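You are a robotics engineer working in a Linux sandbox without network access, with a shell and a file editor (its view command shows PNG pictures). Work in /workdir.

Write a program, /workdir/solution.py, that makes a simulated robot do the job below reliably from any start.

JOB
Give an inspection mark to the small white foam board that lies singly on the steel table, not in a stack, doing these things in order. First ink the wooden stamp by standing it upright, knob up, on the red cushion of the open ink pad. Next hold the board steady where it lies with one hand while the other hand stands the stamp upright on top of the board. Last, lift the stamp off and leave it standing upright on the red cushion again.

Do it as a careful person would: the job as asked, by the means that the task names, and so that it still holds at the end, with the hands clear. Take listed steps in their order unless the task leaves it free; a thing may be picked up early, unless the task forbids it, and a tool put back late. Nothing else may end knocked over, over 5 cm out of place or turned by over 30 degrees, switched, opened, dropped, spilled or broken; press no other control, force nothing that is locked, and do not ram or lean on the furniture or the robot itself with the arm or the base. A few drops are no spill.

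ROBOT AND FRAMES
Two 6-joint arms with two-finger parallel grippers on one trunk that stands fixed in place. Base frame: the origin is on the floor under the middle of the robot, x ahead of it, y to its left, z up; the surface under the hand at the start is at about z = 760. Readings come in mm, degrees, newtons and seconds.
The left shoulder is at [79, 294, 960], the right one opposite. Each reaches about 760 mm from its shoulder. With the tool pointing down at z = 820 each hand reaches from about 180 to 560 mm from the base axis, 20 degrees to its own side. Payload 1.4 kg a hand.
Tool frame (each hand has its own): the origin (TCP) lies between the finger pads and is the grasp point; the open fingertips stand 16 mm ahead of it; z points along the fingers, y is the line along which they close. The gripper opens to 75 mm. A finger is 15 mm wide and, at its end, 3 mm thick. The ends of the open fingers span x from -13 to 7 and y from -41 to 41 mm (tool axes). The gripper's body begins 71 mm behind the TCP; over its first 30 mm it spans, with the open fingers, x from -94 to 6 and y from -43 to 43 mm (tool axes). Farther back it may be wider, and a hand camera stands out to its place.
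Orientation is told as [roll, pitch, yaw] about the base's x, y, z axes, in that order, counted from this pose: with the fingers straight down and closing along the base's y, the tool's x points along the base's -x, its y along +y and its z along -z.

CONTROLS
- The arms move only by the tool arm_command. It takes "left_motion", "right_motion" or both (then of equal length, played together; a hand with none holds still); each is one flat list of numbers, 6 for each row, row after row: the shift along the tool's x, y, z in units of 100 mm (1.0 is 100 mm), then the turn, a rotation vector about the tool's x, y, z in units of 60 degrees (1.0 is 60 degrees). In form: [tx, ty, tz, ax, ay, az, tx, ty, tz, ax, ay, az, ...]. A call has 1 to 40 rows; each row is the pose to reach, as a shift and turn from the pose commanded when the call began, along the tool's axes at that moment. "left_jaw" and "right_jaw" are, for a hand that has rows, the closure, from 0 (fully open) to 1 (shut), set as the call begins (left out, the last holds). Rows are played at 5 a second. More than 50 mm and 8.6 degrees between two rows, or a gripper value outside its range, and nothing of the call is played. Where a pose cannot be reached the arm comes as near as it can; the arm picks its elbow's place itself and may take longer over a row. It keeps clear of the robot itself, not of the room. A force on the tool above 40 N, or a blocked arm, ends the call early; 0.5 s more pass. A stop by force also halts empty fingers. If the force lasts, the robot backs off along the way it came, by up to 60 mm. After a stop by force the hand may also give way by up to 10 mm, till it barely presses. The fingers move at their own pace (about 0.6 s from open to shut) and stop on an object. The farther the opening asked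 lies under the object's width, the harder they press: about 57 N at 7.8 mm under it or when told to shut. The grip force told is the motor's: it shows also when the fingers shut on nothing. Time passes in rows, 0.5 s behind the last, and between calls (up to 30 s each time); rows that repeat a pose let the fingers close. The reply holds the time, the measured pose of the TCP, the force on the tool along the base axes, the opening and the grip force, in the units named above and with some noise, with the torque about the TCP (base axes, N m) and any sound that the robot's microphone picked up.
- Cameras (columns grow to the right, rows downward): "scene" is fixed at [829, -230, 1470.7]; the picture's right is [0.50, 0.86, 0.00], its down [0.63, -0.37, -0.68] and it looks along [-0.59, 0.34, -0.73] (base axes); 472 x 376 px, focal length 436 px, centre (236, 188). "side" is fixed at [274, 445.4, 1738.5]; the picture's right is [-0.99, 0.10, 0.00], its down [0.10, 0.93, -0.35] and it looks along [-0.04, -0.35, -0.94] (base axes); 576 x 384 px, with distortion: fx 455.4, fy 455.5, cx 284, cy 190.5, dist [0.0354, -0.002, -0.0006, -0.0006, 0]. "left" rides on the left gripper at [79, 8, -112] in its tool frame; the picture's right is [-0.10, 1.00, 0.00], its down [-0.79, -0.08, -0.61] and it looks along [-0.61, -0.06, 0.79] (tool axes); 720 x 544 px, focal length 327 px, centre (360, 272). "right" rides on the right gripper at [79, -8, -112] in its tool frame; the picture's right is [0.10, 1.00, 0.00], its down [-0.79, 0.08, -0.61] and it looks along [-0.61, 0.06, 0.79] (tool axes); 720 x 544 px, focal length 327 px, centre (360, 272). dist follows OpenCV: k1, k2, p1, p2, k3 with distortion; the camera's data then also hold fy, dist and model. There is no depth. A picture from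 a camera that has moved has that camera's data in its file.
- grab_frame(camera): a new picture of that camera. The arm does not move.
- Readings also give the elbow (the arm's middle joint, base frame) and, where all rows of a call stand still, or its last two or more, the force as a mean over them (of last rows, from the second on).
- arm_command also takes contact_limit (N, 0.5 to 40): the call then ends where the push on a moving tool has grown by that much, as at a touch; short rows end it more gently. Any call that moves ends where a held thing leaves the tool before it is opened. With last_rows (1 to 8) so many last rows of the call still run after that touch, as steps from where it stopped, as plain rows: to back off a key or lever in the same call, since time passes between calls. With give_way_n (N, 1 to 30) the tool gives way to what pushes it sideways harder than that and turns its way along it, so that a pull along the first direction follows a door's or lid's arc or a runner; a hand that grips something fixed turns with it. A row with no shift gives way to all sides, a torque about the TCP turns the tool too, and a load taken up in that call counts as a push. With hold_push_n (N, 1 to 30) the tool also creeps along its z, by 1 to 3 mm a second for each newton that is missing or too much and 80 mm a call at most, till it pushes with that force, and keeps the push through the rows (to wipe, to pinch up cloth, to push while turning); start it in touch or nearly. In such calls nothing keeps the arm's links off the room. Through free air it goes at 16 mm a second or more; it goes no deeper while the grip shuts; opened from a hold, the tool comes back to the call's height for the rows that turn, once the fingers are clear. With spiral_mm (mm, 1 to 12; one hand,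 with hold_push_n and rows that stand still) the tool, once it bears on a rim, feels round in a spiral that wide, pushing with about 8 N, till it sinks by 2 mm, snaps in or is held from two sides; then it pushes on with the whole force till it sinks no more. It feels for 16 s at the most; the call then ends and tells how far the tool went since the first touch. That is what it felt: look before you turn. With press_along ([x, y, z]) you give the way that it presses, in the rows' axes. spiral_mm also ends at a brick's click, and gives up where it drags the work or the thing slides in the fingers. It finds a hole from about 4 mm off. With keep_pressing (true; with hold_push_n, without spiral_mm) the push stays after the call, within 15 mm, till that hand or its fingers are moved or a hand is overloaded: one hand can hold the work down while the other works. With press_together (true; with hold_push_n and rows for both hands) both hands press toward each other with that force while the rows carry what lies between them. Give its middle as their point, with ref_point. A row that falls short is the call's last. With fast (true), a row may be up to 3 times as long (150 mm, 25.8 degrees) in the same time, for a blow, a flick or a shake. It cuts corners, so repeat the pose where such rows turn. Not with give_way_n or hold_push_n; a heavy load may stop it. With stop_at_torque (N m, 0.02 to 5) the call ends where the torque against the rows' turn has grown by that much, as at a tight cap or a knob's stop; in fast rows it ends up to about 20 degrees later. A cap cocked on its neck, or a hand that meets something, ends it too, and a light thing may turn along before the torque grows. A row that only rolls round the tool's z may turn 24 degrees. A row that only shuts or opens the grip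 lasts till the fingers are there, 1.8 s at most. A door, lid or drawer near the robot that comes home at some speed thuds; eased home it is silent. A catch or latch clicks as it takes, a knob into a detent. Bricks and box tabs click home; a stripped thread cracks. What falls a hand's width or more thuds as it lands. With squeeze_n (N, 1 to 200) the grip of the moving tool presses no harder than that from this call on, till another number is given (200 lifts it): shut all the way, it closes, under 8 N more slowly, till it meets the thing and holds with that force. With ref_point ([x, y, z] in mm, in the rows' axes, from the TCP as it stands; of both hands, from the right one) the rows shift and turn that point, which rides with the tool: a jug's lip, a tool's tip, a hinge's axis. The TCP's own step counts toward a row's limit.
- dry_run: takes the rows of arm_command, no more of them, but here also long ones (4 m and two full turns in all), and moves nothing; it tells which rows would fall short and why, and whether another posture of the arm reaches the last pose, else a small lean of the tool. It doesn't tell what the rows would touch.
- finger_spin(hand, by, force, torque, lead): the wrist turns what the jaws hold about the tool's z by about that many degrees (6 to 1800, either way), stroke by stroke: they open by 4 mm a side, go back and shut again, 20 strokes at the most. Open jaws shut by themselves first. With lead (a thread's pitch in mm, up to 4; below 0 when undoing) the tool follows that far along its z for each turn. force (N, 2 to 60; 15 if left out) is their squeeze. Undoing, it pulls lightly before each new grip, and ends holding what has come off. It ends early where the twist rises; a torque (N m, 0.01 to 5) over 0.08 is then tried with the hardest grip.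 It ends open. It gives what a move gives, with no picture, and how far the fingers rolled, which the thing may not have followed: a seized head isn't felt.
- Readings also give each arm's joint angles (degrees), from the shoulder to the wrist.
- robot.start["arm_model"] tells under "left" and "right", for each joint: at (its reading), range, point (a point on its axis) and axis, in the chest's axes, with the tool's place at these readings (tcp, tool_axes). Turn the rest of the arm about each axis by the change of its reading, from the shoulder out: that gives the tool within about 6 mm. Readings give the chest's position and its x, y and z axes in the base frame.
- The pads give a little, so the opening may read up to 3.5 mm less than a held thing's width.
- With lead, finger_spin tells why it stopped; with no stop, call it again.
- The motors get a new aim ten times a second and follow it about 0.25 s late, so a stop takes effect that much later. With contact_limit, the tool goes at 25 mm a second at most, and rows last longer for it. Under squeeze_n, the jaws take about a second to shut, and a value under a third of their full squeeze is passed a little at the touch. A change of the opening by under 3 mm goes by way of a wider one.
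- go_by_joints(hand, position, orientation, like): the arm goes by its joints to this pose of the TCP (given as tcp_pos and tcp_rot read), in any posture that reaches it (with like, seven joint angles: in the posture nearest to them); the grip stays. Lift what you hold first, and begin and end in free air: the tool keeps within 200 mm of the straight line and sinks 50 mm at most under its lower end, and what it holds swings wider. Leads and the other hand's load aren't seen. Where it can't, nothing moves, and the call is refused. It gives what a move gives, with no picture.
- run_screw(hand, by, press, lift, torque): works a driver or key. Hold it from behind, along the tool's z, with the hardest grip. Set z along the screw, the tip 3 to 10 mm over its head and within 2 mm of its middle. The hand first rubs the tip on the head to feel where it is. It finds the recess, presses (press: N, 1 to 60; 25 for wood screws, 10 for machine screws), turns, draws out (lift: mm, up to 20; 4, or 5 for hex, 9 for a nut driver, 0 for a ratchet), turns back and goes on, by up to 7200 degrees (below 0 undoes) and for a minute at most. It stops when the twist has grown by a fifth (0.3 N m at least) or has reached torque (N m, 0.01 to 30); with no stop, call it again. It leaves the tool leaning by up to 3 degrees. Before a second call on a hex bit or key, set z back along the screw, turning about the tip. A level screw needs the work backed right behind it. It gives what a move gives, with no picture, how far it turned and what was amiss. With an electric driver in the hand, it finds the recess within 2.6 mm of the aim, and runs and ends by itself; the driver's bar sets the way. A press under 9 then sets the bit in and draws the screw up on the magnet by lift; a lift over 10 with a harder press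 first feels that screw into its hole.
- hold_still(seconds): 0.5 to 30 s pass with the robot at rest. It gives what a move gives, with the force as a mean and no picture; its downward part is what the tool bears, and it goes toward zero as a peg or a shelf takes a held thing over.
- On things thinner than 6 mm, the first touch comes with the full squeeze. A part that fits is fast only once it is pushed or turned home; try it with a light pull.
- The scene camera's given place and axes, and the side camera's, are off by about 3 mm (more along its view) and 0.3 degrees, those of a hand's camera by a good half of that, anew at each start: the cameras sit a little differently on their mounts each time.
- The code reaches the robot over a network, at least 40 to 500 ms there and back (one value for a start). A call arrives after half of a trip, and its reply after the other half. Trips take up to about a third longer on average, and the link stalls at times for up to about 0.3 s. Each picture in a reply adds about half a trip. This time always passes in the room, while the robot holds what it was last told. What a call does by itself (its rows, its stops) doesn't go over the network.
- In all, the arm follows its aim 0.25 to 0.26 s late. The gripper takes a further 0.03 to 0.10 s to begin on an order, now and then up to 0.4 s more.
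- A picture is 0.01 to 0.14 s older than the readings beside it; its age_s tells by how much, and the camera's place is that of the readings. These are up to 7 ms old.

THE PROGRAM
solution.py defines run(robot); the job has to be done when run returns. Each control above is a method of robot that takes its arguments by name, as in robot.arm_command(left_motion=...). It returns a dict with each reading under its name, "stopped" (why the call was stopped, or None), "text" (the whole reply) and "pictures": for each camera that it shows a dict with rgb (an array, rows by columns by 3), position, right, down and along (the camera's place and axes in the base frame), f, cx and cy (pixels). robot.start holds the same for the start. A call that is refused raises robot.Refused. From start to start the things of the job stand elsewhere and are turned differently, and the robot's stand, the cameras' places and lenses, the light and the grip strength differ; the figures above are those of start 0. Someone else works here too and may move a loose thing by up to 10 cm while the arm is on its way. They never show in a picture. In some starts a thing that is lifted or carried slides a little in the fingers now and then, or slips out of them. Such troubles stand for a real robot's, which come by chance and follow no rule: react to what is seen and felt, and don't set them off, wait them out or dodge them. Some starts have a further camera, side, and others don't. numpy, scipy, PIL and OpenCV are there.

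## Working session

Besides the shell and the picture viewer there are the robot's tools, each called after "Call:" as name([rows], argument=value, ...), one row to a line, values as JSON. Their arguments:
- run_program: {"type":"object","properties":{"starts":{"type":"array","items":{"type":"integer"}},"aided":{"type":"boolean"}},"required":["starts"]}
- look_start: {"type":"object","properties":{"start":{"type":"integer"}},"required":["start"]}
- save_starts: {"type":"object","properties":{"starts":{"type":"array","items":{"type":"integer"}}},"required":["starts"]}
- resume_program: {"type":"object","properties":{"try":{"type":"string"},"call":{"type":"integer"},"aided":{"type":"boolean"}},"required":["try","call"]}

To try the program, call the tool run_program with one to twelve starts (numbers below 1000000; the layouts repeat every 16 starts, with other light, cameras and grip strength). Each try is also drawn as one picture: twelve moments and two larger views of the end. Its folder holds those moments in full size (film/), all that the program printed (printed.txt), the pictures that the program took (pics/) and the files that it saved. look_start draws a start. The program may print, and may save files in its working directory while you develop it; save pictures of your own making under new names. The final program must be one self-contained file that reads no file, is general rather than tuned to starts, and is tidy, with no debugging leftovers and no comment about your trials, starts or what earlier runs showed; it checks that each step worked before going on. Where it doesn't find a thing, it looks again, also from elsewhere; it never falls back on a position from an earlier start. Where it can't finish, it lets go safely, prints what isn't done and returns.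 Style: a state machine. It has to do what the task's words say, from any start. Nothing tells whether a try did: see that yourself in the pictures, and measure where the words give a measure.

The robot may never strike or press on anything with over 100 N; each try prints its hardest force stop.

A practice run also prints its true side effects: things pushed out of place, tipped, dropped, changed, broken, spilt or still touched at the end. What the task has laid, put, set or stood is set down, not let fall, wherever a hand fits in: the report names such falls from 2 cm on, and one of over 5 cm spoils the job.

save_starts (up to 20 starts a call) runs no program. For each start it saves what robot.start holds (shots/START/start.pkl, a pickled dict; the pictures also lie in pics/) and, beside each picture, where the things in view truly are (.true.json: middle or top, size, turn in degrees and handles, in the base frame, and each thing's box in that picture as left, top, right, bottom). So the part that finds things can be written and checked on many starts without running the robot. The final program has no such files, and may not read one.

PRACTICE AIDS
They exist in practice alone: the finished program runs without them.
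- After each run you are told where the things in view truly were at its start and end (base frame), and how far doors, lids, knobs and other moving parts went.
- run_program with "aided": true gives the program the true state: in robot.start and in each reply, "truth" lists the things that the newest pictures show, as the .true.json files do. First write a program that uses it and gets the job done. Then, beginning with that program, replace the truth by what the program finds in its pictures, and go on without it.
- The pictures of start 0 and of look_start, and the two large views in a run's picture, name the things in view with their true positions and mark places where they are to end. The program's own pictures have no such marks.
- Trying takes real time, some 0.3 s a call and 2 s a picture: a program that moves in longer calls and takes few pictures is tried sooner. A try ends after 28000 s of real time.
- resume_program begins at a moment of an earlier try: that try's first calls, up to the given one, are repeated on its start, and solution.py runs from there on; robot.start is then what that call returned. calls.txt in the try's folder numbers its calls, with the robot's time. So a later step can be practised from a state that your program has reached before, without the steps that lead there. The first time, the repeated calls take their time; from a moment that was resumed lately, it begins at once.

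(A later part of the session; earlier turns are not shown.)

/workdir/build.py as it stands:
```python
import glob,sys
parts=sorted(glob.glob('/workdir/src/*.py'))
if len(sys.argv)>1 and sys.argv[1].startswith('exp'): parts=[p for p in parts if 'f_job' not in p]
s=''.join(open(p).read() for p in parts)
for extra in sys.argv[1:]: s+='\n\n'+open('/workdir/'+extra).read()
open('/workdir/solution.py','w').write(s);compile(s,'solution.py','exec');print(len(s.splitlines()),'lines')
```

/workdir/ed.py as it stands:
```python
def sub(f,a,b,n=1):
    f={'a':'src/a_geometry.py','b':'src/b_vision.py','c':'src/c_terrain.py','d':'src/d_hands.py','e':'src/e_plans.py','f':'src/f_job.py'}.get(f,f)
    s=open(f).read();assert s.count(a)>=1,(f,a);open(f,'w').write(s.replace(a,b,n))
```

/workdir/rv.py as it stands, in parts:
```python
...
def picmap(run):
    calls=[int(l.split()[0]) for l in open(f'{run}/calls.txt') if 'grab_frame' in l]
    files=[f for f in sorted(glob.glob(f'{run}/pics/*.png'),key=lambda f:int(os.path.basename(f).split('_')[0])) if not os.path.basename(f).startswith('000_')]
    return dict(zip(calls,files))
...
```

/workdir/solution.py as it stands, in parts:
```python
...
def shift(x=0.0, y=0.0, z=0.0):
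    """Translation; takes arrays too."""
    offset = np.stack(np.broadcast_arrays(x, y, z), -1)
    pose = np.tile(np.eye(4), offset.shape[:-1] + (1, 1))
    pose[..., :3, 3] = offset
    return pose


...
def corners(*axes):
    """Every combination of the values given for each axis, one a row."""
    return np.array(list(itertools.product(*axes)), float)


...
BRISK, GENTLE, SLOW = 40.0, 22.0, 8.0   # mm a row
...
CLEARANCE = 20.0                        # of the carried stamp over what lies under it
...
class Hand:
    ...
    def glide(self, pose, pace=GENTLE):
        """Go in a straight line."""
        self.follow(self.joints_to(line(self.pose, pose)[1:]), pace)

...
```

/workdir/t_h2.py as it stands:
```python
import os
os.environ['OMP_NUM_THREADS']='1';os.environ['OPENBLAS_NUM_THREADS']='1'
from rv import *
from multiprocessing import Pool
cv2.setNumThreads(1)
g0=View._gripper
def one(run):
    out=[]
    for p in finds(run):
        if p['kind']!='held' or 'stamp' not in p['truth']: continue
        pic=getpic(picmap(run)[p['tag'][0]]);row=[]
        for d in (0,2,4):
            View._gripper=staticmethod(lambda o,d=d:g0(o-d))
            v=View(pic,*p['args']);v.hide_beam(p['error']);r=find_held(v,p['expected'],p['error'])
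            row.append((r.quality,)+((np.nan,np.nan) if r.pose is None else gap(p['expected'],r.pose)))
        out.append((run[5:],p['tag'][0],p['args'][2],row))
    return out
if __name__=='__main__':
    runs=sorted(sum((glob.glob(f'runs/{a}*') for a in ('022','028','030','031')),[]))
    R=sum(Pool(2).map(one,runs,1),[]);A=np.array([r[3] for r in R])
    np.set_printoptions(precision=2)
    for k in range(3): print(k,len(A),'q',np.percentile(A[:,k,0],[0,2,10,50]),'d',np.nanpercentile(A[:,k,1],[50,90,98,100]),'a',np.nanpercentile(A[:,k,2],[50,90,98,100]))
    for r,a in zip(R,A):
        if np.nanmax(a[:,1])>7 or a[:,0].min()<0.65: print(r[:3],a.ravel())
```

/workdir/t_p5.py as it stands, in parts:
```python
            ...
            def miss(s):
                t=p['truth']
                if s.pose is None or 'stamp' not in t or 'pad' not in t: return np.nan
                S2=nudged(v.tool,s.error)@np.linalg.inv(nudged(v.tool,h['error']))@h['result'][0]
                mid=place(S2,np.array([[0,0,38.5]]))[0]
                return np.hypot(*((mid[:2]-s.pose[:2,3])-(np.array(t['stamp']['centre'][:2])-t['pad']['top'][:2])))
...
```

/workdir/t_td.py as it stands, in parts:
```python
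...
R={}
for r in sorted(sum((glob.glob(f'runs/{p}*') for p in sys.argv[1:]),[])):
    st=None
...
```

```bash
cd /workdir && python - <<'EOF'
from ed import sub
sub('b','''        finger = np.vstack([corners((-5, 2), (inner, inner + 3), (16,)),
                            corners((-40, 6), (inner, inner + 31), (-52,))])''','''        finger = np.vstack([corners((-5, 2), (inner - 1.5, inner + 3), (16,)),
                            corners((-40, 6), (inner - 1.5, inner + 31), (-52,))])''')
sub('f','''                break
            hand.glide(shift(z=CLEARANCE) @ hand.pose, SLOW)
''','''                break
            hand.error[2] -= miss[2]
            hand.glide(shift(z=CLEARANCE) @ hand.pose, SLOW)
''')
EOF
sed -i 's/for d in (0,2,4)/for d in (0,)/; s/for k in range(3)/for k in range(1)/' t_h2.py; python t_h2.py; cp -r src src_bak_031; python build.py; python - <<'EOF'
L=open('/workdir/solution.py').read().splitlines();print(len(L),[i+1 for i,l in enumerate(L) if len(l)>100])
import ast,re
src='\n'.join(L);t=ast.parse(src)
names=set()
for n in ast.walk(t):
    if isinstance(n,(ast.FunctionDef,ast.ClassDef)): names.add(n.name)
for n in t.body:
    if isinstance(n,ast.Assign):
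        for x in ast.walk(n.targets[0]):
            if isinstance(x,ast.Name): names.add(x.id)
    if isinstance(n,(ast.Import,ast.ImportFrom)):
        for a in n.names: names.add(a.asname or a.name)
print('unused',[n for n in names if len(re.findall(r'\b'+n+r'\b',src))<2])
print(re.findall(r'.*(?:truth|open\(|pickle|debug|start \d).*',src))
EOF
```

```text
0 359 q [ 0.62  0.69  0.76  0.86] d [  1.19   3.56   8.30  17.86] a [  0.98   3.40   7.09  15.42]
('022_start13', 116, 28.5) [  0.70  17.86  15.42]
('022_start13', 126, 28.5) [ 0.65  1.13  1.87]
('022_start13', 129, 62.2) [ 0.62  5.54  9.25]
('022_start3', 76, 28.4) [  0.80  12.38  11.26]
('022_start5', 36, 19.2) [  0.88  13.52  10.84]
('022_start6', 80, 18.8) [ 0.83  8.41  9.04]
('022_start6', 139, 28.5) [ 0.64  6.60  3.55]
('022_start9', 81, 28.6) [  0.71  16.75  11.48]
('022_start9', 92, 62.6) [  0.84  16.54   5.20]
('031_start47', 147, 62.6) [ 0.96  7.08  2.14]
('031_start49', 51, 62.2) [  0.79  14.11   5.09]
('031_start49', 110, 26.4) [ 0.82  7.71  2.03]
('031_start50', 97, 28.5) [  0.77  10.52   8.55]
1627 lines
1627 []
unused []
[]
```

Call:
run_program(starts=[1000,1001,1002,1003,1004,1005,1006,1007], aided=false)

```text
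start 1000: the program ran to its end; ended at 180 s after 78 calls; force stops 0; side effects: none; picture: runs/032_start1000/film.png
truly, at the start (base frame, mm): inspection stamp middle [339.0, -83.0, 798.0], turned -145.0 degrees; ink pad top [348.0, 233.0, 774.0], turned 155.0 degrees; white foam block middle [449.0, 26.0, 777.0], turned 171.0 degrees; ink pad middle [333.0, 200.0, 768.0], turned 155.0 degrees; second hooked bottom flap middle [530.0, 406.0, 773.0], turned to 2.5 degrees (shut 90.0, open 0.0); second hooked bottom flap middle [543.0, 408.0, 789.0], turned to 3.7 degrees (shut 90.0, open 0.0); second hooked bottom flap middle [541.0, 410.0, 786.0], turned to 3.5 degrees (shut 90.0, open 0.0); second hooked bottom flap middle [540.0, 412.0, 783.0], turned to 2.7 degrees (shut 90.0, open 0.0); second hooked bottom flap middle [532.0, 408.0, 770.0], turned to 2.2 degrees (shut 90.0, open 0.0); count key middle [489.0, -258.0, 797.0], slid to -0.0 (shut 0.0, open 5.0); second hooked bottom flap middle [539.0, 413.0, 779.0], turned to 2.5 degrees (shut 90.0, open 0.0); second hooked bottom flap middle [559.0, 407.0, 791.0], turned to 2.5 degrees (shut 90.0, open 0.0); second hooked bottom flap middle [538.0, 415.0, 776.0], turned to 2.3 degrees (shut 90.0, open 0.0); bottom tongue flap middle [539.0, 430.0, 791.0], turned to -3.5 degrees (shut 90.0, open 0.0); second hooked bottom flap middle [534.0, 410.0, 767.0], turned to 2.0 degrees (shut 90.0, open 0.0); bottom tongue flap middle [537.0, 431.0, 788.0], turned to -3.8 degrees (shut 90.0, open 0.0)
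truly, at the end (base frame, mm): inspection stamp middle [348.0, 232.0, 812.0], turned 156.0 degrees; ink pad top [348.0, 233.0, 774.0], turned 155.0 degrees; white foam block middle [377.0, -2.0, 777.0], turned 172.0 degrees; ink pad middle [333.0, 200.0, 768.0], turned 155.0 degrees; zero key middle [489.0, -297.0, 797.0], slid to -0.0 (shut 0.0, open 5.0); count key middle [489.0, -258.0, 797.0], slid to -0.0 (shut 0.0, open 5.0); bottom tongue flap middle [539.0, 430.0, 791.0], turned to -3.5 degrees (shut 90.0, open 0.0); bottom tongue flap middle [537.0, 431.0, 788.0], turned to -3.8 degrees (shut 90.0, open 0.0); check scale tare button middle [496.0, -511.0, 779.0], slid to -0.0 (shut 0.0, open 2.0); bottom tongue flap middle [528.0, 428.0, 775.0], turned to -2.6 degrees (shut 90.0, open 0.0); bottom tongue flap middle [536.0, 433.0, 785.0], turned to -3.2 degrees (shut 90.0, open 0.0); second hooked bottom flap middle [530.0, 406.0, 773.0], turned to 2.5 degrees (shut 90.0, open 0.0); second hooked bottom flap middle [543.0, 408.0, 789.0], turned to 3.7 degrees (shut 90.0, open 0.0); second hooked bottom flap middle [541.0, 410.0, 786.0], turned to 3.5 degrees (shut 90.0, open 0.0); bottom tongue flap middle [535.0, 435.0, 781.0], turned to -2.5 degrees (shut 90.0, open 0.0); second hooked bottom flap middle [540.0, 412.0, 783.0], turned to 2.7 degrees (shut 90.0, open 0.0)
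truly, parts that move: second hooked bottom flap turns from 90 (shut) to 0 (open) degrees: 2.5 at the start, 2.5 to 2.5 on the way, 2.5 at the end; second hooked bottom flap turns from 90 (shut) to 0 (open) degrees: 3.7 at the start, 3.7 to 3.7 on the way, 3.7 at the end; second hooked bottom flap turns from 90 (shut) to 0 (open) degrees: 3.5 at the start, 3.5 to 3.5 on the way, 3.5 at the end; second hooked bottom flap turns from 90 (shut) to 0 (open) degrees: 2.7 at the start, 2.7 to 2.7 on the way, 2.7 at the end; second hooked bottom flap turns from 90 (shut) to 0 (open) degrees: 2.2 at the start, 2.2 to 2.2 on the way, 2.2 at the end; count key slides from 0 (shut) to 5 (open) mm: -0 at the start, -0 to -0 on the way, -0 at the end; second hooked bottom flap turns from 90 (shut) to 0 (open) degrees: 2.5 at the start, 2.5 to 2.5 on the way, 2.5 at the end; second hooked bottom flap turns from 90 (shut) to 0 (open) degrees: 2.5 at the start, 2.5 to 2.5 on the way, 2.5 at the end
The board is marked, and the stamp stands on its cushion.

start 1001: the program ran to its end; ended at 160 s after 78 calls; force stops 0; side effects: none; picture: runs/032_start1001/film.png
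truly, at the start (base frame, mm): inspection stamp middle [269.0, -109.0, 798.0], turned -159.0 degrees; ink pad top [321.0, 32.0, 774.0], turned 26.0 degrees; white foam block middle [536.0, -35.0, 777.0], turned 147.0 degrees; ink pad middle [305.0, 65.0, 768.0], turned 26.0 degrees; count key middle [489.0, -308.0, 797.0], slid to -0.0 (shut 0.0, open 5.0); zero key middle [489.0, -347.0, 797.0], slid to -0.0 (shut 0.0, open 5.0); tally counter middle [505.0, -325.0, 783.0], turned -90.0 degrees; second hooked bottom flap middle [530.0, 356.0, 773.0], turned to 2.5 degrees (shut 90.0, open 0.0); second hooked bottom flap middle [543.0, 358.0, 789.0], turned to 3.7 degrees (shut 90.0, open 0.0); second hooked bottom flap middle [541.0, 360.0, 786.0], turned to 3.5 degrees (shut 90.0, open 0.0); second hooked bottom flap middle [532.0, 358.0, 770.0], turned to 2.2 degrees (shut 90.0, open 0.0); second hooked bottom flap middle [540.0, 362.0, 783.0], turned to 2.7 degrees (shut 90.0, open 0.0); second hooked bottom flap middle [539.0, 363.0, 779.0], turned to 2.5 degrees (shut 90.0, open 0.0); second hooked bottom flap middle [538.0, 365.0, 776.0], turned to 2.3 degrees (shut 90.0, open 0.0); second hooked bottom flap middle [559.0, 357.0, 791.0], turned to 2.5 degrees (shut 90.0, open 0.0); bottom tongue flap middle [528.0, 378.0, 775.0], turned to -2.6 degrees (shut 90.0, open 0.0)
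truly, at the end (base frame, mm): inspection stamp middle [319.0, 32.0, 812.0], turned -153.0 degrees; ink pad top [321.0, 32.0, 774.0], turned 26.0 degrees; white foam block middle [537.0, -36.0, 777.0], turned 148.0 degrees; zero key middle [489.0, -347.0, 797.0], slid to -0.0 (shut 0.0, open 5.0); count key middle [489.0, -308.0, 797.0], slid to -0.0 (shut 0.0, open 5.0); tally counter middle [505.0, -325.0, 783.0], turned -90.0 degrees; bottom tongue flap middle [539.0, 380.0, 791.0], turned to -3.5 degrees (shut 90.0, open 0.0); bottom tongue flap middle [537.0, 381.0, 788.0], turned to -3.8 degrees (shut 90.0, open 0.0); bottom tongue flap middle [528.0, 378.0, 775.0], turned to -2.6 degrees (shut 90.0, open 0.0); bottom tongue flap middle [535.0, 385.0, 781.0], turned to -2.5 degrees (shut 90.0, open 0.0); second hooked bottom flap middle [530.0, 356.0, 773.0], turned to 2.5 degrees (shut 90.0, open 0.0); second hooked bottom flap middle [543.0, 358.0, 789.0], turned to 3.7 degrees (shut 90.0, open 0.0); bottom tongue flap middle [552.0, 378.0, 794.0], turned to -3.7 degrees (shut 90.0, open 0.0); bottom tongue flap middle [562.0, 381.0, 797.0], turned to -3.7 degrees (shut 90.0, open 0.0); bottom tongue flap middle [565.0, 374.0, 800.0], turned to -3.5 degrees (shut 90.0, open 0.0); second hooked bottom flap middle [559.0, 357.0, 791.0], turned to 2.5 degrees (shut 90.0, open 0.0)
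truly, parts that move: count key slides from 0 (shut) to 5 (open) mm: -0 at the start, -0 to -0 on the way, -0 at the end; zero key slides from 0 (shut) to 5 (open) mm: -0 at the start, -0 to -0 on the way, -0 at the end; second hooked bottom flap turns from 90 (shut) to 0 (open) degrees: 2.5 at the start, 2.5 to 2.5 on the way, 2.5 at the end; second hooked bottom flap turns from 90 (shut) to 0 (open) degrees: 3.7 at the start, 3.7 to 3.7 on the way, 3.7 at the end; second hooked bottom flap turns from 90 (shut) to 0 (open) degrees: 3.5 at the start, 3.5 to 3.5 on the way, 3.5 at the end; second hooked bottom flap turns from 90 (shut) to 0 (open) degrees: 2.2 at the start, 2.2 to 2.2 on the way, 2.2 at the end; second hooked bottom flap turns from 90 (shut) to 0 (open) degrees: 2.7 at the start, 2.7 to 2.7 on the way, 2.7 at the end; second hooked bottom flap turns from 90 (shut) to 0 (open) degrees: 2.5 at the start, 2.5 to 2.5 on the way, 2.5 at the end
The board is marked, and the stamp stands on its cushion.

start 1002: the program ran to its end; ended at 174 s after 76 calls; force stops 0; side effects: none; picture: runs/032_start1002/film.png
truly, at the start (base frame, mm): inspection stamp middle [314.0, -274.0, 798.0], turned 112.0 degrees; ink pad top [380.0, 50.0, 774.0], turned 56.0 degrees; white foam block middle [571.0, 50.0, 777.0], turned -167.0 degrees; ink pad middle [350.0, 71.0, 768.0], turned 56.0 degrees; count key middle [489.0, -258.0, 797.0], slid to -0.0 (shut 0.0, open 5.0); zero key middle [489.0, -297.0, 797.0], slid to -0.0 (shut 0.0, open 5.0); tally counter middle [505.0, -275.0, 783.0], turned -90.0 degrees; second hooked bottom flap middle [530.0, 406.0, 773.0], turned to 2.5 degrees (shut 90.0, open 0.0); second hooked bottom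 flap middle [543.0, 408.0, 789.0], turned to 3.7 degrees (shut 90.0, open 0.0); second hooked bottom flap middle [541.0, 410.0, 786.0], turned to 3.5 degrees (shut 90.0, open 0.0); second hooked bottom flap middle [532.0, 408.0, 770.0], turned to 2.2 degrees (shut 90.0, open 0.0); second hooked bottom flap middle [540.0, 412.0, 783.0], turned to 2.7 degrees (shut 90.0, open 0.0); second hooked bottom flap middle [539.0, 413.0, 779.0], turned to 2.5 degrees (shut 90.0, open 0.0); second hooked bottom flap middle [534.0, 410.0, 767.0], turned to 2.0 degrees (shut 90.0, open 0.0); second hooked bottom flap middle [559.0, 407.0, 791.0], turned to 2.5 degrees (shut 90.0, open 0.0); second hooked bottom flap middle [538.0, 415.0, 776.0], turned to 2.3 degrees (shut 90.0, open 0.0)
truly, at the end (base frame, mm): inspection stamp middle [378.0, 54.0, 812.0], turned -125.0 degrees; ink pad top [382.0, 53.0, 774.0], turned 56.0 degrees; white foam block middle [571.0, 50.0, 777.0], turned -167.0 degrees; zero key middle [489.0, -297.0, 797.0], slid to -0.0 (shut 0.0, open 5.0); count key middle [489.0, -258.0, 797.0], slid to -0.0 (shut 0.0, open 5.0); check scale tare button middle [496.0, -511.0, 779.0], slid to -0.0 (shut 0.0, open 2.0); bottom tongue flap middle [539.0, 430.0, 791.0], turned to -3.5 degrees (shut 90.0, open 0.0); bottom tongue flap middle [528.0, 428.0, 775.0], turned to -2.6 degrees (shut 90.0, open 0.0); second hooked bottom flap middle [530.0, 406.0, 773.0], turned to 2.5 degrees (shut 90.0, open 0.0); tally counter middle [505.0, -275.0, 783.0], turned -90.0 degrees; second hooked bottom flap middle [543.0, 408.0, 789.0], turned to 3.7 degrees (shut 90.0, open 0.0); bottom tongue flap middle [552.0, 428.0, 794.0], turned to -3.7 degrees (shut 90.0, open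 0.0); second hooked bottom flap middle [559.0, 407.0, 791.0], turned to 2.5 degrees (shut 90.0, open 0.0); bottom tongue flap middle [565.0, 424.0, 800.0], turned to -3.5 degrees (shut 90.0, open 0.0); bottom tongue flap middle [562.0, 431.0, 797.0], turned to -3.7 degrees (shut 90.0, open 0.0); second hooked bottom flap middle [573.0, 403.0, 798.0], turned to 3.6 degrees (shut 90.0, open 0.0)
truly, parts that move: count key slides from 0 (shut) to 5 (open) mm: -0 at the start, -0 to -0 on the way, -0 at the end; zero key slides from 0 (shut) to 5 (open) mm: -0 at the start, -0 to -0 on the way, -0 at the end; second hooked bottom flap turns from 90 (shut) to 0 (open) degrees: 2.5 at the start, 2.5 to 2.5 on the way, 2.5 at the end; second hooked bottom flap turns from 90 (shut) to 0 (open) degrees: 3.7 at the start, 3.7 to 3.7 on the way, 3.7 at the end; second hooked bottom flap turns from 90 (shut) to 0 (open) degrees: 3.5 at the start, 3.5 to 3.5 on the way, 3.5 at the end; second hooked bottom flap turns from 90 (shut) to 0 (open) degrees: 2.2 at the start, 2.2 to 2.2 on the way, 2.2 at the end; second hooked bottom flap turns from 90 (shut) to 0 (open) degrees: 2.7 at the start, 2.7 to 2.7 on the way, 2.7 at the end; second hooked bottom flap turns from 90 (shut) to 0 (open) degrees: 2.5 at the start, 2.5 to 2.5 on the way, 2.5 at the end
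The board is marked, and the stamp stands on its cushion.

start 1003: the program ran to its end; ended at 153 s after 74 calls; force stops 0; side effects: none; picture: runs/032_start1003/film.png
truly, at the start (base frame, mm): inspection stamp middle [434.0, -161.0, 798.0], turned 15.0 degrees; ink pad top [390.0, 252.0, 774.0], turned -38.0 degrees; white foam block middle [421.0, 15.0, 777.0], turned -25.0 degrees; ink pad middle [412.0, 281.0, 768.0], turned -38.0 degrees; check scale tare button middle [496.0, -511.0, 779.0], slid to -0.0 (shut 0.0, open 2.0); zero key middle [489.0, -297.0, 797.0], slid to -0.0 (shut 0.0, open 5.0); count key middle [489.0, -258.0, 797.0], slid to -0.0 (shut 0.0, open 5.0); tally counter middle [505.0, -275.0, 783.0], turned -90.0 degrees; gold label sticker middle [495.0, -635.0, 760.0], turned -90.0 degrees; check scale middle [585.0, -460.0, 769.0], turned -93.0 degrees; sticker backing card middle [535.0, -615.0, 760.0], turned -90.0 degrees; second hooked bottom flap middle [530.0, 406.0, 773.0], turned to 2.5 degrees (shut 90.0, open 0.0); second hooked bottom flap middle [543.0, 408.0, 789.0], turned to 3.7 degrees (shut 90.0, open 0.0); second hooked bottom flap middle [541.0, 410.0, 786.0], turned to 3.5 degrees (shut 90.0, open 0.0); second hooked bottom flap middle [532.0, 408.0, 770.0], turned to 2.2 degrees (shut 90.0, open 0.0); second hooked bottom flap middle [540.0, 412.0, 783.0], turned to 2.7 degrees (shut 90.0, open 0.0)
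truly, at the end (base frame, mm): inspection stamp middle [390.0, 254.0, 812.0], turned 143.0 degrees; ink pad top [390.0, 252.0, 774.0], turned -38.0 degrees; white foam block middle [421.0, 16.0, 777.0], turned -25.0 degrees; ink pad middle [412.0, 280.0, 768.0], turned -38.0 degrees; zero key middle [489.0, -297.0, 797.0], slid to -0.0 (shut 0.0, open 5.0); count key middle [489.0, -258.0, 797.0], slid to -0.0 (shut 0.0, open 5.0); bottom tongue flap middle [539.0, 430.0, 791.0], turned to -3.5 degrees (shut 90.0, open 0.0); check scale tare button middle [496.0, -511.0, 779.0], slid to -0.0 (shut 0.0, open 2.0); bottom tongue flap middle [528.0, 428.0, 775.0], turned to -2.6 degrees (shut 90.0, open 0.0); second hooked bottom flap middle [530.0, 406.0, 773.0], turned to 2.5 degrees (shut 90.0, open 0.0); tally counter middle [505.0, -275.0, 783.0], turned -90.0 degrees; second hooked bottom flap middle [543.0, 408.0, 789.0], turned to 3.7 degrees (shut 90.0, open 0.0); second hooked bottom flap middle [541.0, 410.0, 786.0], turned to 3.5 degrees (shut 90.0, open 0.0); bottom tongue flap middle [535.0, 435.0, 781.0], turned to -2.5 degrees (shut 90.0, open 0.0); second hooked bottom flap middle [540.0, 412.0, 783.0], turned to 2.7 degrees (shut 90.0, open 0.0); bottom tongue flap middle [534.0, 436.0, 778.0], turned to -2.3 degrees (shut 90.0, open 0.0)
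truly, parts that move: check scale tare button slides from 0 (shut) to 2 (open) mm: -0 at the start, -0 to -0 on the way, -0 at the end; zero key slides from 0 (shut) to 5 (open) mm: -0 at the start, -0 to -0 on the way, -0 at the end; count key slides from 0 (shut) to 5 (open) mm: -0 at the start, -0 to -0 on the way, -0 at the end; second hooked bottom flap turns from 90 (shut) to 0 (open) degrees: 2.5 at the start, 2.5 to 2.5 on the way, 2.5 at the end; second hooked bottom flap turns from 90 (shut) to 0 (open) degrees: 3.7 at the start, 3.7 to 3.7 on the way, 3.7 at the end; second hooked bottom flap turns from 90 (shut) to 0 (open) degrees: 3.5 at the start, 3.5 to 3.5 on the way, 3.5 at the end; second hooked bottom flap turns from 90 (shut) to 0 (open) degrees: 2.2 at the start, 2.2 to 2.2 on the way, 2.2 at the end; second hooked bottom flap turns from 90 (shut) to 0 (open) degrees: 2.7 at the start, 2.7 to 2.7 on the way, 2.7 at the end
The board is marked, and the stamp stands on its cushion.

start 1004: the program ran to its end; ended at 169 s after 83 calls; force stops 0; side effects: none; picture: runs/032_start1004/film.png
truly, at the start (base frame, mm): inspection stamp middle [290.0, -143.0, 798.0], turned 156.0 degrees; ink pad top [357.0, 263.0, 774.0], turned -129.0 degrees; white foam block middle [446.0, -55.0, 777.0], turned 139.0 degrees; count key middle [439.0, -308.0, 797.0], slid to -0.0 (shut 0.0, open 5.0); ink pad middle [385.0, 240.0, 768.0], turned -129.0 degrees; zero key middle [439.0, -347.0, 797.0], slid to -0.0 (shut 0.0, open 5.0); tally counter middle [455.0, -325.0, 783.0], turned -90.0 degrees; second hooked bottom flap middle [480.0, 356.0, 773.0], turned to 2.5 degrees (shut 90.0, open 0.0); second hooked bottom flap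 middle [493.0, 358.0, 789.0], turned to 3.7 degrees (shut 90.0, open 0.0); second hooked bottom flap middle [491.0, 360.0, 786.0], turned to 3.5 degrees (shut 90.0, open 0.0); second hooked bottom flap middle [482.0, 358.0, 770.0], turned to 2.2 degrees (shut 90.0, open 0.0); second hooked bottom flap middle [490.0, 362.0, 783.0], turned to 2.7 degrees (shut 90.0, open 0.0); second hooked bottom flap middle [489.0, 363.0, 779.0], turned to 2.5 degrees (shut 90.0, open 0.0); second hooked bottom flap middle [509.0, 357.0, 791.0], turned to 2.5 degrees (shut 90.0, open 0.0); second hooked bottom flap middle [484.0, 360.0, 767.0], turned to 2.0 degrees (shut 90.0, open 0.0); second hooked bottom flap middle [488.0, 365.0, 776.0], turned to 2.3 degrees (shut 90.0, open 0.0)
truly, at the end (base frame, mm): inspection stamp middle [360.0, 264.0, 812.0], turned -130.0 degrees; ink pad top [365.0, 263.0, 774.0], turned -130.0 degrees; white foam block middle [506.0, -48.0, 777.0], turned 135.0 degrees; zero key middle [439.0, -347.0, 797.0], slid to -0.0 (shut 0.0, open 5.0); count key middle [439.0, -308.0, 797.0], slid to -0.0 (shut 0.0, open 5.0); tally counter middle [455.0, -325.0, 783.0], turned -90.0 degrees; bottom tongue flap middle [489.0, 380.0, 791.0], turned to -3.5 degrees (shut 90.0, open 0.0); ink pad middle [393.0, 240.0, 768.0], turned -130.0 degrees; bottom tongue flap middle [487.0, 381.0, 788.0], turned to -3.8 degrees (shut 90.0, open 0.0); bottom tongue flap middle [486.0, 383.0, 785.0], turned to -3.2 degrees (shut 90.0, open 0.0); bottom tongue flap middle [485.0, 385.0, 781.0], turned to -2.5 degrees (shut 90.0, open 0.0); bottom tongue flap middle [478.0, 378.0, 775.0], turned to -2.6 degrees (shut 90.0, open 0.0); bottom tongue flap middle [484.0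, 386.0, 778.0], turned to -2.3 degrees (shut 90.0, open 0.0); second hooked bottom flap middle [493.0, 358.0, 789.0], turned to 3.7 degrees (shut 90.0, open 0.0); second hooked bottom flap middle [491.0, 360.0, 786.0], turned to 3.5 degrees (shut 90.0, open 0.0); bottom tongue flap middle [502.0, 378.0, 794.0], turned to -3.7 degrees (shut 90.0, open 0.0)
truly, parts that move: count key slides from 0 (shut) to 5 (open) mm: -0 at the start, -0 to -0 on the way, -0 at the end; zero key slides from 0 (shut) to 5 (open) mm: -0 at the start, -0 to -0 on the way, -0 at the end; second hooked bottom flap turns from 90 (shut) to 0 (open) degrees: 2.5 at the start, 2.5 to 2.5 on the way, 2.5 at the end; second hooked bottom flap turns from 90 (shut) to 0 (open) degrees: 3.7 at the start, 3.7 to 3.7 on the way, 3.7 at the end; second hooked bottom flap turns from 90 (shut) to 0 (open) degrees: 3.5 at the start, 3.5 to 3.5 on the way, 3.5 at the end; second hooked bottom flap turns from 90 (shut) to 0 (open) degrees: 2.2 at the start, 2.2 to 2.2 on the way, 2.2 at the end; second hooked bottom flap turns from 90 (shut) to 0 (open) degrees: 2.7 at the start, 2.7 to 2.7 on the way, 2.7 at the end; second hooked bottom flap turns from 90 (shut) to 0 (open) degrees: 2.5 at the start, 2.5 to 2.5 on the way, 2.5 at the end
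The board is marked, and the stamp stands on its cushion.

start 1005: the program ran to its end; ended at 137 s after 78 calls; force stops 0; side effects: none; picture: runs/032_start1005/film.png
truly, at the start (base frame, mm): inspection stamp middle [395.0, -15.0, 798.0], turned -92.0 degrees; ink pad top [414.0, 201.0, 774.0], turned -96.0 degrees; white foam block middle [550.0, -4.0, 777.0], turned 140.0 degrees; ink pad middle [450.0, 197.0, 768.0], turned -96.0 degrees; count key middle [489.0, -258.0, 797.0], slid to -0.0 (shut 0.0, open 5.0); second hooked bottom flap middle [543.0, 408.0, 789.0], turned to 3.7 degrees (shut 90.0, open 0.0); second hooked bottom flap middle [530.0, 406.0, 773.0], turned to 2.5 degrees (shut 90.0, open 0.0); second hooked bottom flap middle [541.0, 410.0, 786.0], turned to 3.5 degrees (shut 90.0, open 0.0); second hooked bottom flap middle [540.0, 412.0, 783.0], turned to 2.7 degrees (shut 90.0, open 0.0); second hooked bottom flap middle [532.0, 408.0, 770.0], turned to 2.2 degrees (shut 90.0, open 0.0); second hooked bottom flap middle [539.0, 413.0, 779.0], turned to 2.5 degrees (shut 90.0, open 0.0); second hooked bottom flap middle [559.0, 407.0, 791.0], turned to 2.5 degrees (shut 90.0, open 0.0); second hooked bottom flap middle [538.0, 415.0, 776.0], turned to 2.3 degrees (shut 90.0, open 0.0); second hooked bottom flap middle [534.0, 410.0, 767.0], turned to 2.0 degrees (shut 90.0, open 0.0); bottom tongue flap middle [539.0, 430.0, 791.0], turned to -3.5 degrees (shut 90.0, open 0.0); bottom tongue flap middle [537.0, 431.0, 788.0], turned to -3.8 degrees (shut 90.0, open 0.0)
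truly, at the end (base frame, mm): inspection stamp middle [416.0, 198.0, 812.0], turned -95.0 degrees; ink pad top [416.0, 199.0, 774.0], turned -95.0 degrees; white foam block middle [549.0, -4.0, 777.0], turned 140.0 degrees; zero key middle [489.0, -297.0, 797.0], slid to -0.0 (shut 0.0, open 5.0); count key middle [489.0, -258.0, 797.0], slid to -0.0 (shut 0.0, open 5.0); bottom tongue flap middle [539.0, 430.0, 791.0], turned to -3.5 degrees (shut 90.0, open 0.0); bottom tongue flap middle [537.0, 431.0, 788.0], turned to -3.8 degrees (shut 90.0, open 0.0); check scale tare button middle [496.0, -511.0, 779.0], slid to -0.0 (shut 0.0, open 2.0); bottom tongue flap middle [528.0, 428.0, 775.0], turned to -2.6 degrees (shut 90.0, open 0.0); bottom tongue flap middle [536.0, 433.0, 785.0], turned to -3.2 degrees (shut 90.0, open 0.0); second hooked bottom flap middle [530.0, 406.0, 773.0], turned to 2.5 degrees (shut 90.0, open 0.0); second hooked bottom flap middle [543.0, 408.0, 789.0], turned to 3.7 degrees (shut 90.0, open 0.0); tally counter middle [505.0, -275.0, 783.0], turned -90.0 degrees; bottom tongue flap middle [552.0, 428.0, 794.0], turned to -3.7 degrees (shut 90.0, open 0.0); ink pad middle [452.0, 196.0, 768.0], turned -95.0 degrees; second hooked bottom flap middle [559.0, 407.0, 791.0], turned to 2.5 degrees (shut 90.0, open 0.0)
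truly, parts that move: count key slides from 0 (shut) to 5 (open) mm: -0 at the start, -0 to -0 on the way, -0 at the end; second hooked bottom flap turns from 90 (shut) to 0 (open) degrees: 3.7 at the start, 3.7 to 3.7 on the way, 3.7 at the end; second hooked bottom flap turns from 90 (shut) to 0 (open) degrees: 2.5 at the start, 2.5 to 2.5 on the way, 2.5 at the end; second hooked bottom flap turns from 90 (shut) to 0 (open) degrees: 3.5 at the start, 3.5 to 3.5 on the way, 3.5 at the end; second hooked bottom flap turns from 90 (shut) to 0 (open) degrees: 2.7 at the start, 2.7 to 2.7 on the way, 2.7 at the end; second hooked bottom flap turns from 90 (shut) to 0 (open) degrees: 2.2 at the start, 2.2 to 2.2 on the way, 2.2 at the end; second hooked bottom flap turns from 90 (shut) to 0 (open) degrees: 2.5 at the start, 2.5 to 2.5 on the way, 2.5 at the end; second hooked bottom flap turns from 90 (shut) to 0 (open) degrees: 2.5 at the start, 2.5 to 2.5 on the way, 2.5 at the end
The board is marked, and the stamp stands on its cushion.

start 1006: the program ran to its end; ended at 152 s after 81 calls; force stops 0; side effects: none; picture: runs/032_start1006/film.png
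truly, at the start (base frame, mm): inspection stamp middle [387.0, -210.0, 798.0], turned 141.0 degrees; ink pad top [262.0, 211.0, 774.0], turned -78.0 degrees; white foam block middle [531.0, -106.0, 777.0], turned -100.0 degrees; count key middle [489.0, -258.0, 797.0], slid to -0.0 (shut 0.0, open 5.0); zero key middle [489.0, -297.0, 797.0], slid to -0.0 (shut 0.0, open 5.0); ink pad middle [297.0, 219.0, 768.0], turned -78.0 degrees; tally counter middle [505.0, -275.0, 783.0], turned -90.0 degrees; check scale tare button middle [496.0, -511.0, 779.0], slid to -0.0 (shut 0.0, open 2.0); check scale middle [585.0, -460.0, 769.0], turned -93.0 degrees; second hooked bottom flap middle [530.0, 406.0, 773.0], turned to 2.5 degrees (shut 90.0, open 0.0); second hooked bottom flap middle [543.0, 408.0, 789.0], turned to 3.7 degrees (shut 90.0, open 0.0); second hooked bottom flap middle [541.0, 410.0, 786.0], turned to 3.5 degrees (shut 90.0, open 0.0); second hooked bottom flap middle [532.0, 408.0, 770.0], turned to 2.2 degrees (shut 90.0, open 0.0); second hooked bottom flap middle [540.0, 412.0, 783.0], turned to 2.7 degrees (shut 90.0, open 0.0); second hooked bottom flap middle [539.0, 413.0, 779.0], turned to 2.5 degrees (shut 90.0, open 0.0); second hooked bottom flap middle [559.0, 407.0, 791.0], turned to 2.5 degrees (shut 90.0, open 0.0)
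truly, at the end (base frame, mm): inspection stamp middle [263.0, 210.0, 812.0], turned -77.0 degrees; ink pad top [265.0, 208.0, 774.0], turned -78.0 degrees; white foam block middle [533.0, -106.0, 777.0], turned -100.0 degrees; ink pad middle [300.0, 216.0, 768.0], turned -78.0 degrees; zero key middle [489.0, -297.0, 797.0], slid to -0.0 (shut 0.0, open 5.0); count key middle [489.0, -258.0, 797.0], slid to -0.0 (shut 0.0, open 5.0); bottom tongue flap middle [528.0, 428.0, 775.0], turned to -2.6 degrees (shut 90.0, open 0.0); second hooked bottom flap middle [530.0, 406.0, 773.0], turned to 2.5 degrees (shut 90.0, open 0.0); second hooked bottom flap middle [543.0, 408.0, 789.0], turned to 3.7 degrees (shut 90.0, open 0.0); second hooked bottom flap middle [541.0, 410.0, 786.0], turned to 3.5 degrees (shut 90.0, open 0.0); check scale tare button middle [496.0, -511.0, 779.0], slid to -0.0 (shut 0.0, open 2.0); tally counter middle [505.0, -275.0, 783.0], turned -90.0 degrees; gold label sticker middle [495.0, -595.0, 760.0], turned -90.0 degrees; check scale middle [585.0, -460.0, 769.0], turned -93.0 degrees; gift carton blank middle [610.0, 404.0, 775.0], turned -106.0 degrees; gold label sticker middle [535.0, -595.0, 760.0], turned -90.0 degrees
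truly, parts that move: count key slides from 0 (shut) to 5 (open) mm: -0 at the start, -0 to -0 on the way, -0 at the end; zero key slides from 0 (shut) to 5 (open) mm: -0 at the start, -0 to -0 on the way, -0 at the end; check scale tare button slides from 0 (shut) to 2 (open) mm: -0 at the start, -0 to -0 on the way, -0 at the end; second hooked bottom flap turns from 90 (shut) to 0 (open) degrees: 2.5 at the start, 2.5 to 2.5 on the way, 2.5 at the end; second hooked bottom flap turns from 90 (shut) to 0 (open) degrees: 3.7 at the start, 3.7 to 3.7 on the way, 3.7 at the end; second hooked bottom flap turns from 90 (shut) to 0 (open) degrees: 3.5 at the start, 3.5 to 3.5 on the way, 3.5 at the end; second hooked bottom flap turns from 90 (shut) to 0 (open) degrees: 2.2 at the start, 2.2 to 2.2 on the way, 2.2 at the end; second hooked bottom flap turns from 90 (shut) to 0 (open) degrees: 2.7 at the start, 2.7 to 2.7 on the way, 2.7 at the end
The board is marked, and the stamp stands on its cushion.

start 1007: the program ran to its end; ended at 145 s after 78 calls; force stops 0; side effects: none; picture: runs/032_start1007/film.png
truly, at the start (base frame, mm): inspection stamp middle [357.0, -186.0, 798.0], turned 89.0 degrees; ink pad top [419.0, 249.0, 774.0], turned 81.0 degrees; white foam block middle [496.0, -132.0, 777.0], turned -104.0 degrees; count key middle [489.0, -258.0, 797.0], slid to -0.0 (shut 0.0, open 5.0); zero key middle [489.0, -297.0, 797.0], slid to -0.0 (shut 0.0, open 5.0); ink pad middle [383.0, 255.0, 768.0], turned 81.0 degrees; tally counter middle [505.0, -275.0, 783.0], turned -90.0 degrees; second hooked bottom flap middle [530.0, 406.0, 773.0], turned to 2.5 degrees (shut 90.0, open 0.0); second hooked bottom flap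 middle [543.0, 408.0, 789.0], turned to 3.7 degrees (shut 90.0, open 0.0); second hooked bottom flap middle [541.0, 410.0, 786.0], turned to 3.5 degrees (shut 90.0, open 0.0); second hooked bottom flap middle [532.0, 408.0, 770.0], turned to 2.2 degrees (shut 90.0, open 0.0); second hooked bottom flap middle [540.0, 412.0, 783.0], turned to 2.7 degrees (shut 90.0, open 0.0); second hooked bottom flap middle [539.0, 413.0, 779.0], turned to 2.5 degrees (shut 90.0, open 0.0); second hooked bottom flap middle [559.0, 407.0, 791.0], turned to 2.5 degrees (shut 90.0, open 0.0); second hooked bottom flap middle [538.0, 415.0, 776.0], turned to 2.3 degrees (shut 90.0, open 0.0); check scale tare button middle [496.0, -511.0, 779.0], slid to -0.0 (shut 0.0, open 2.0)
truly, at the end (base frame, mm): inspection stamp middle [420.0, 249.0, 812.0], turned 80.0 degrees; ink pad top [421.0, 247.0, 774.0], turned 80.0 degrees; white foam block middle [497.0, -132.0, 777.0], turned -104.0 degrees; ink pad middle [386.0, 254.0, 768.0], turned 80.0 degrees; zero key middle [489.0, -297.0, 797.0], slid to -0.0 (shut 0.0, open 5.0); count key middle [489.0, -258.0, 797.0], slid to -0.0 (shut 0.0, open 5.0); bottom tongue flap middle [539.0, 430.0, 791.0], turned to -3.5 degrees (shut 90.0, open 0.0); bottom tongue flap middle [537.0, 431.0, 788.0], turned to -3.8 degrees (shut 90.0, open 0.0); bottom tongue flap middle [528.0, 428.0, 775.0], turned to -2.6 degrees (shut 90.0, open 0.0); bottom tongue flap middle [536.0, 433.0, 785.0], turned to -3.2 degrees (shut 90.0, open 0.0); second hooked bottom flap middle [530.0, 406.0, 773.0], turned to 2.5 degrees (shut 90.0, open 0.0); second hooked bottom flap middle [543.0, 408.0, 789.0], turned to 3.7 degrees (shut 90.0, open 0.0); check scale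 tare button middle [496.0, -511.0, 779.0], slid to -0.0 (shut 0.0, open 2.0); second hooked bottom flap middle [541.0, 410.0, 786.0], turned to 3.5 degrees (shut 90.0, open 0.0); bottom tongue flap middle [535.0, 435.0, 781.0], turned to -2.5 degrees (shut 90.0, open 0.0); second hooked bottom flap middle [540.0, 412.0, 783.0], turned to 2.7 degrees (shut 90.0, open 0.0)
truly, parts that move: count key slides from 0 (shut) to 5 (open) mm: -0 at the start, -0 to -0 on the way, -0 at the end; zero key slides from 0 (shut) to 5 (open) mm: -0 at the start, -0 to -0 on the way, -0 at the end; second hooked bottom flap turns from 90 (shut) to 0 (open) degrees: 2.5 at the start, 2.5 to 2.5 on the way, 2.5 at the end; second hooked bottom flap turns from 90 (shut) to 0 (open) degrees: 3.7 at the start, 3.7 to 3.7 on the way, 3.7 at the end; second hooked bottom flap turns from 90 (shut) to 0 (open) degrees: 3.5 at the start, 3.5 to 3.5 on the way, 3.5 at the end; second hooked bottom flap turns from 90 (shut) to 0 (open) degrees: 2.2 at the start, 2.2 to 2.2 on the way, 2.2 at the end; second hooked bottom flap turns from 90 (shut) to 0 (open) degrees: 2.7 at the start, 2.7 to 2.7 on the way, 2.7 at the end; second hooked bottom flap turns from 90 (shut) to 0 (open) degrees: 2.5 at the start, 2.5 to 2.5 on the way, 2.5 at the end
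The board is marked, and the stamp stands on its cushion.
```

```bash
cd /workdir && head -c 1500 runs/032_start1000/calls.txt; echo; sed -n '52,60p' runs/032_start1000/calls.txt | cut -c1-200; ls runs/032_start1000 runs/032_start1000/film
```

```text
1 1.0 s go_by_joints
2 3.3 s arm_command
3 4.3 s go_by_joints
4 7.8 s arm_command
5 8.1 s grab_frame
6 8.5 s grab_frame
7 12.7 s arm_command
8 17.9 s arm_command
9 18.2 s grab_frame
10 21.0 s arm_command
11 21.2 s grab_frame
12 25.1 s arm_command
13 27.0 s arm_command
14 27.3 s grab_frame
15 33.4 s arm_command
16 33.7 s grab_frame
17 36.8 s arm_command
18 39.1 s arm_command
19 39.4 s grab_frame
20 41.9 s arm_command
21 44.5 s arm_command
22 44.8 s grab_frame
23 55.1 s arm_command
24 60.8 s arm_command
25 67.4 s arm_command
26 67.7 s grab_frame
27 72.7 s arm_command
28 74.6 s arm_command
29 74.8 s grab_frame
30 87.4 s arm_command
31 89.5 s arm_command
32 91.5 s arm_command
33 91.8 s grab_frame
34 96.6 s arm_command
35 98.6 s arm_command
36 98.8 s grab_frame
37 100.4 s arm_command
38 102.3 s arm_command
39 103.7 s hold_still
40 106.0 s arm_command
41 107.4 s hold_still
42 112.9 s arm_command
43 113.2 s grab_frame
44 116.0 s arm_command
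45 116.2 s grab_frame
46 117.8 s arm_command
47 121.2 s arm_command
48 123.0 s arm_command
49 123.2 s grab_frame
50 127.8 s arm_command
51 128.1 s grab_frame
52 129.8 s hold_still
53 131.1 s arm_command
54 133.6 s arm_command
55 133.8 s grab_frame
56 136.4 s arm_command
57 138.7 s arm_command
58 138.9 s grab_frame
59 140.5 s hold_still
60 143.9 s arm_command
61 145.7 s arm_command
62 146.0 s grab_frame
63 150.8 s arm_command
64 151.0 s grab_frame
65 152.7 s arm_command
66 153.9 s arm_command
67 156.4 s arm_command
68 156.6 s grab_frame
69 158.4 s
52 129.8 s hold_still
53 131.1 s arm_command
54 133.6 s arm_command
55 133.8 s grab_frame
56 136.4 s arm_command
57 138.7 s arm_command
58 138.9 s grab_frame
59 140.5 s hold_still
60 143.9 s arm_command
runs/032_start1000:
calls.txt
film
film.png
pics
printed.txt
solution.py

runs/032_start1000/film:
00_0s.png
01_8s.png
02_25s.png
03_45s.png
04_61s.png
05_73s.png
06_97s.png
07_113s.png
08_128s.png
09_153s.png
10_171s.png
11_180s.png
```

```bash
cd /workdir && cat > verify.py <<'EOF'
# one row a try: hand picture at the inking release, at the release on the board, film frame nearest the mark, final side picture
from rv import *
import sys
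rows=[]
for run in sorted(sum((glob.glob(f'runs/{p}*') for p in sys.argv[1:]),[])):
    C=[(int(l.split()[0]),float(l.split()[1]),l.split()[3]) for l in open(run+'/calls.txt') if l[0].isdigit()]
    M=picmap(run);hs=[n for n,t,k in C if k=='hold_still'];T={n:t for n,t,k in C}
    mark=hs[-1]-1
    g=sorted(M);ink=[n for n in g if n<hs[0] and n-3 in M and n-1 not in M and n-2 not in M and n-6 in M or n<hs[0] and n-3 in M and n-7 in M and n-1 not in M and n-2 not in M]
    cam=lambda n:M[n].split('_')[-1]
    holder=[n for n in g if n<hs[0]][-1]
    rel=[n for n in g if n<holder and n>15 and n-3 in M and n-1 not in M and n-2 not in M and cam(n)==cam(n-3)]
    gaps=[(T[b]-T[a],a) for a,b in zip(g,g[1:]) if 18<a<holder];ink=max(gaps[:3])[1] if len(rel)!=1 else rel[0]
    film=min(glob.glob(run+'/film/*.png'),key=lambda f:abs(float(f.split('_')[-1][:-5])-(T[mark]+T[hs[-2]])/2))
    ims=[cv2.imread(M[ink])[40:400,120:600],cv2.imread(M[mark])[40:400,120:600],cv2.imread(film)[20:380,80:560],cv2.imread(M[g[-2]])[22:376,:472]]
    ims=[cv2.resize((255*(i/255.)**0.75).astype(np.uint8),(360,270),interpolation=cv2.INTER_AREA) for i in ims]
    for i,l in zip(ims,(f'{run.split("start")[1]} ink {T[ink]:.0f}s',f'mark {T[mark]:.0f}s','film '+film.split('_')[-1][:-4],'end')): cv2.putText(i,l,(4,16),0,0.5,(0,255,255),1)
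    rows.append(np.hstack(ims))
for k in range(0,len(rows),4): cv2.imwrite(f'view/v{k//4}.png',np.vstack(rows[k:k+4]))
print(len(rows))
EOF
python verify.py 032
```

```text
8
```

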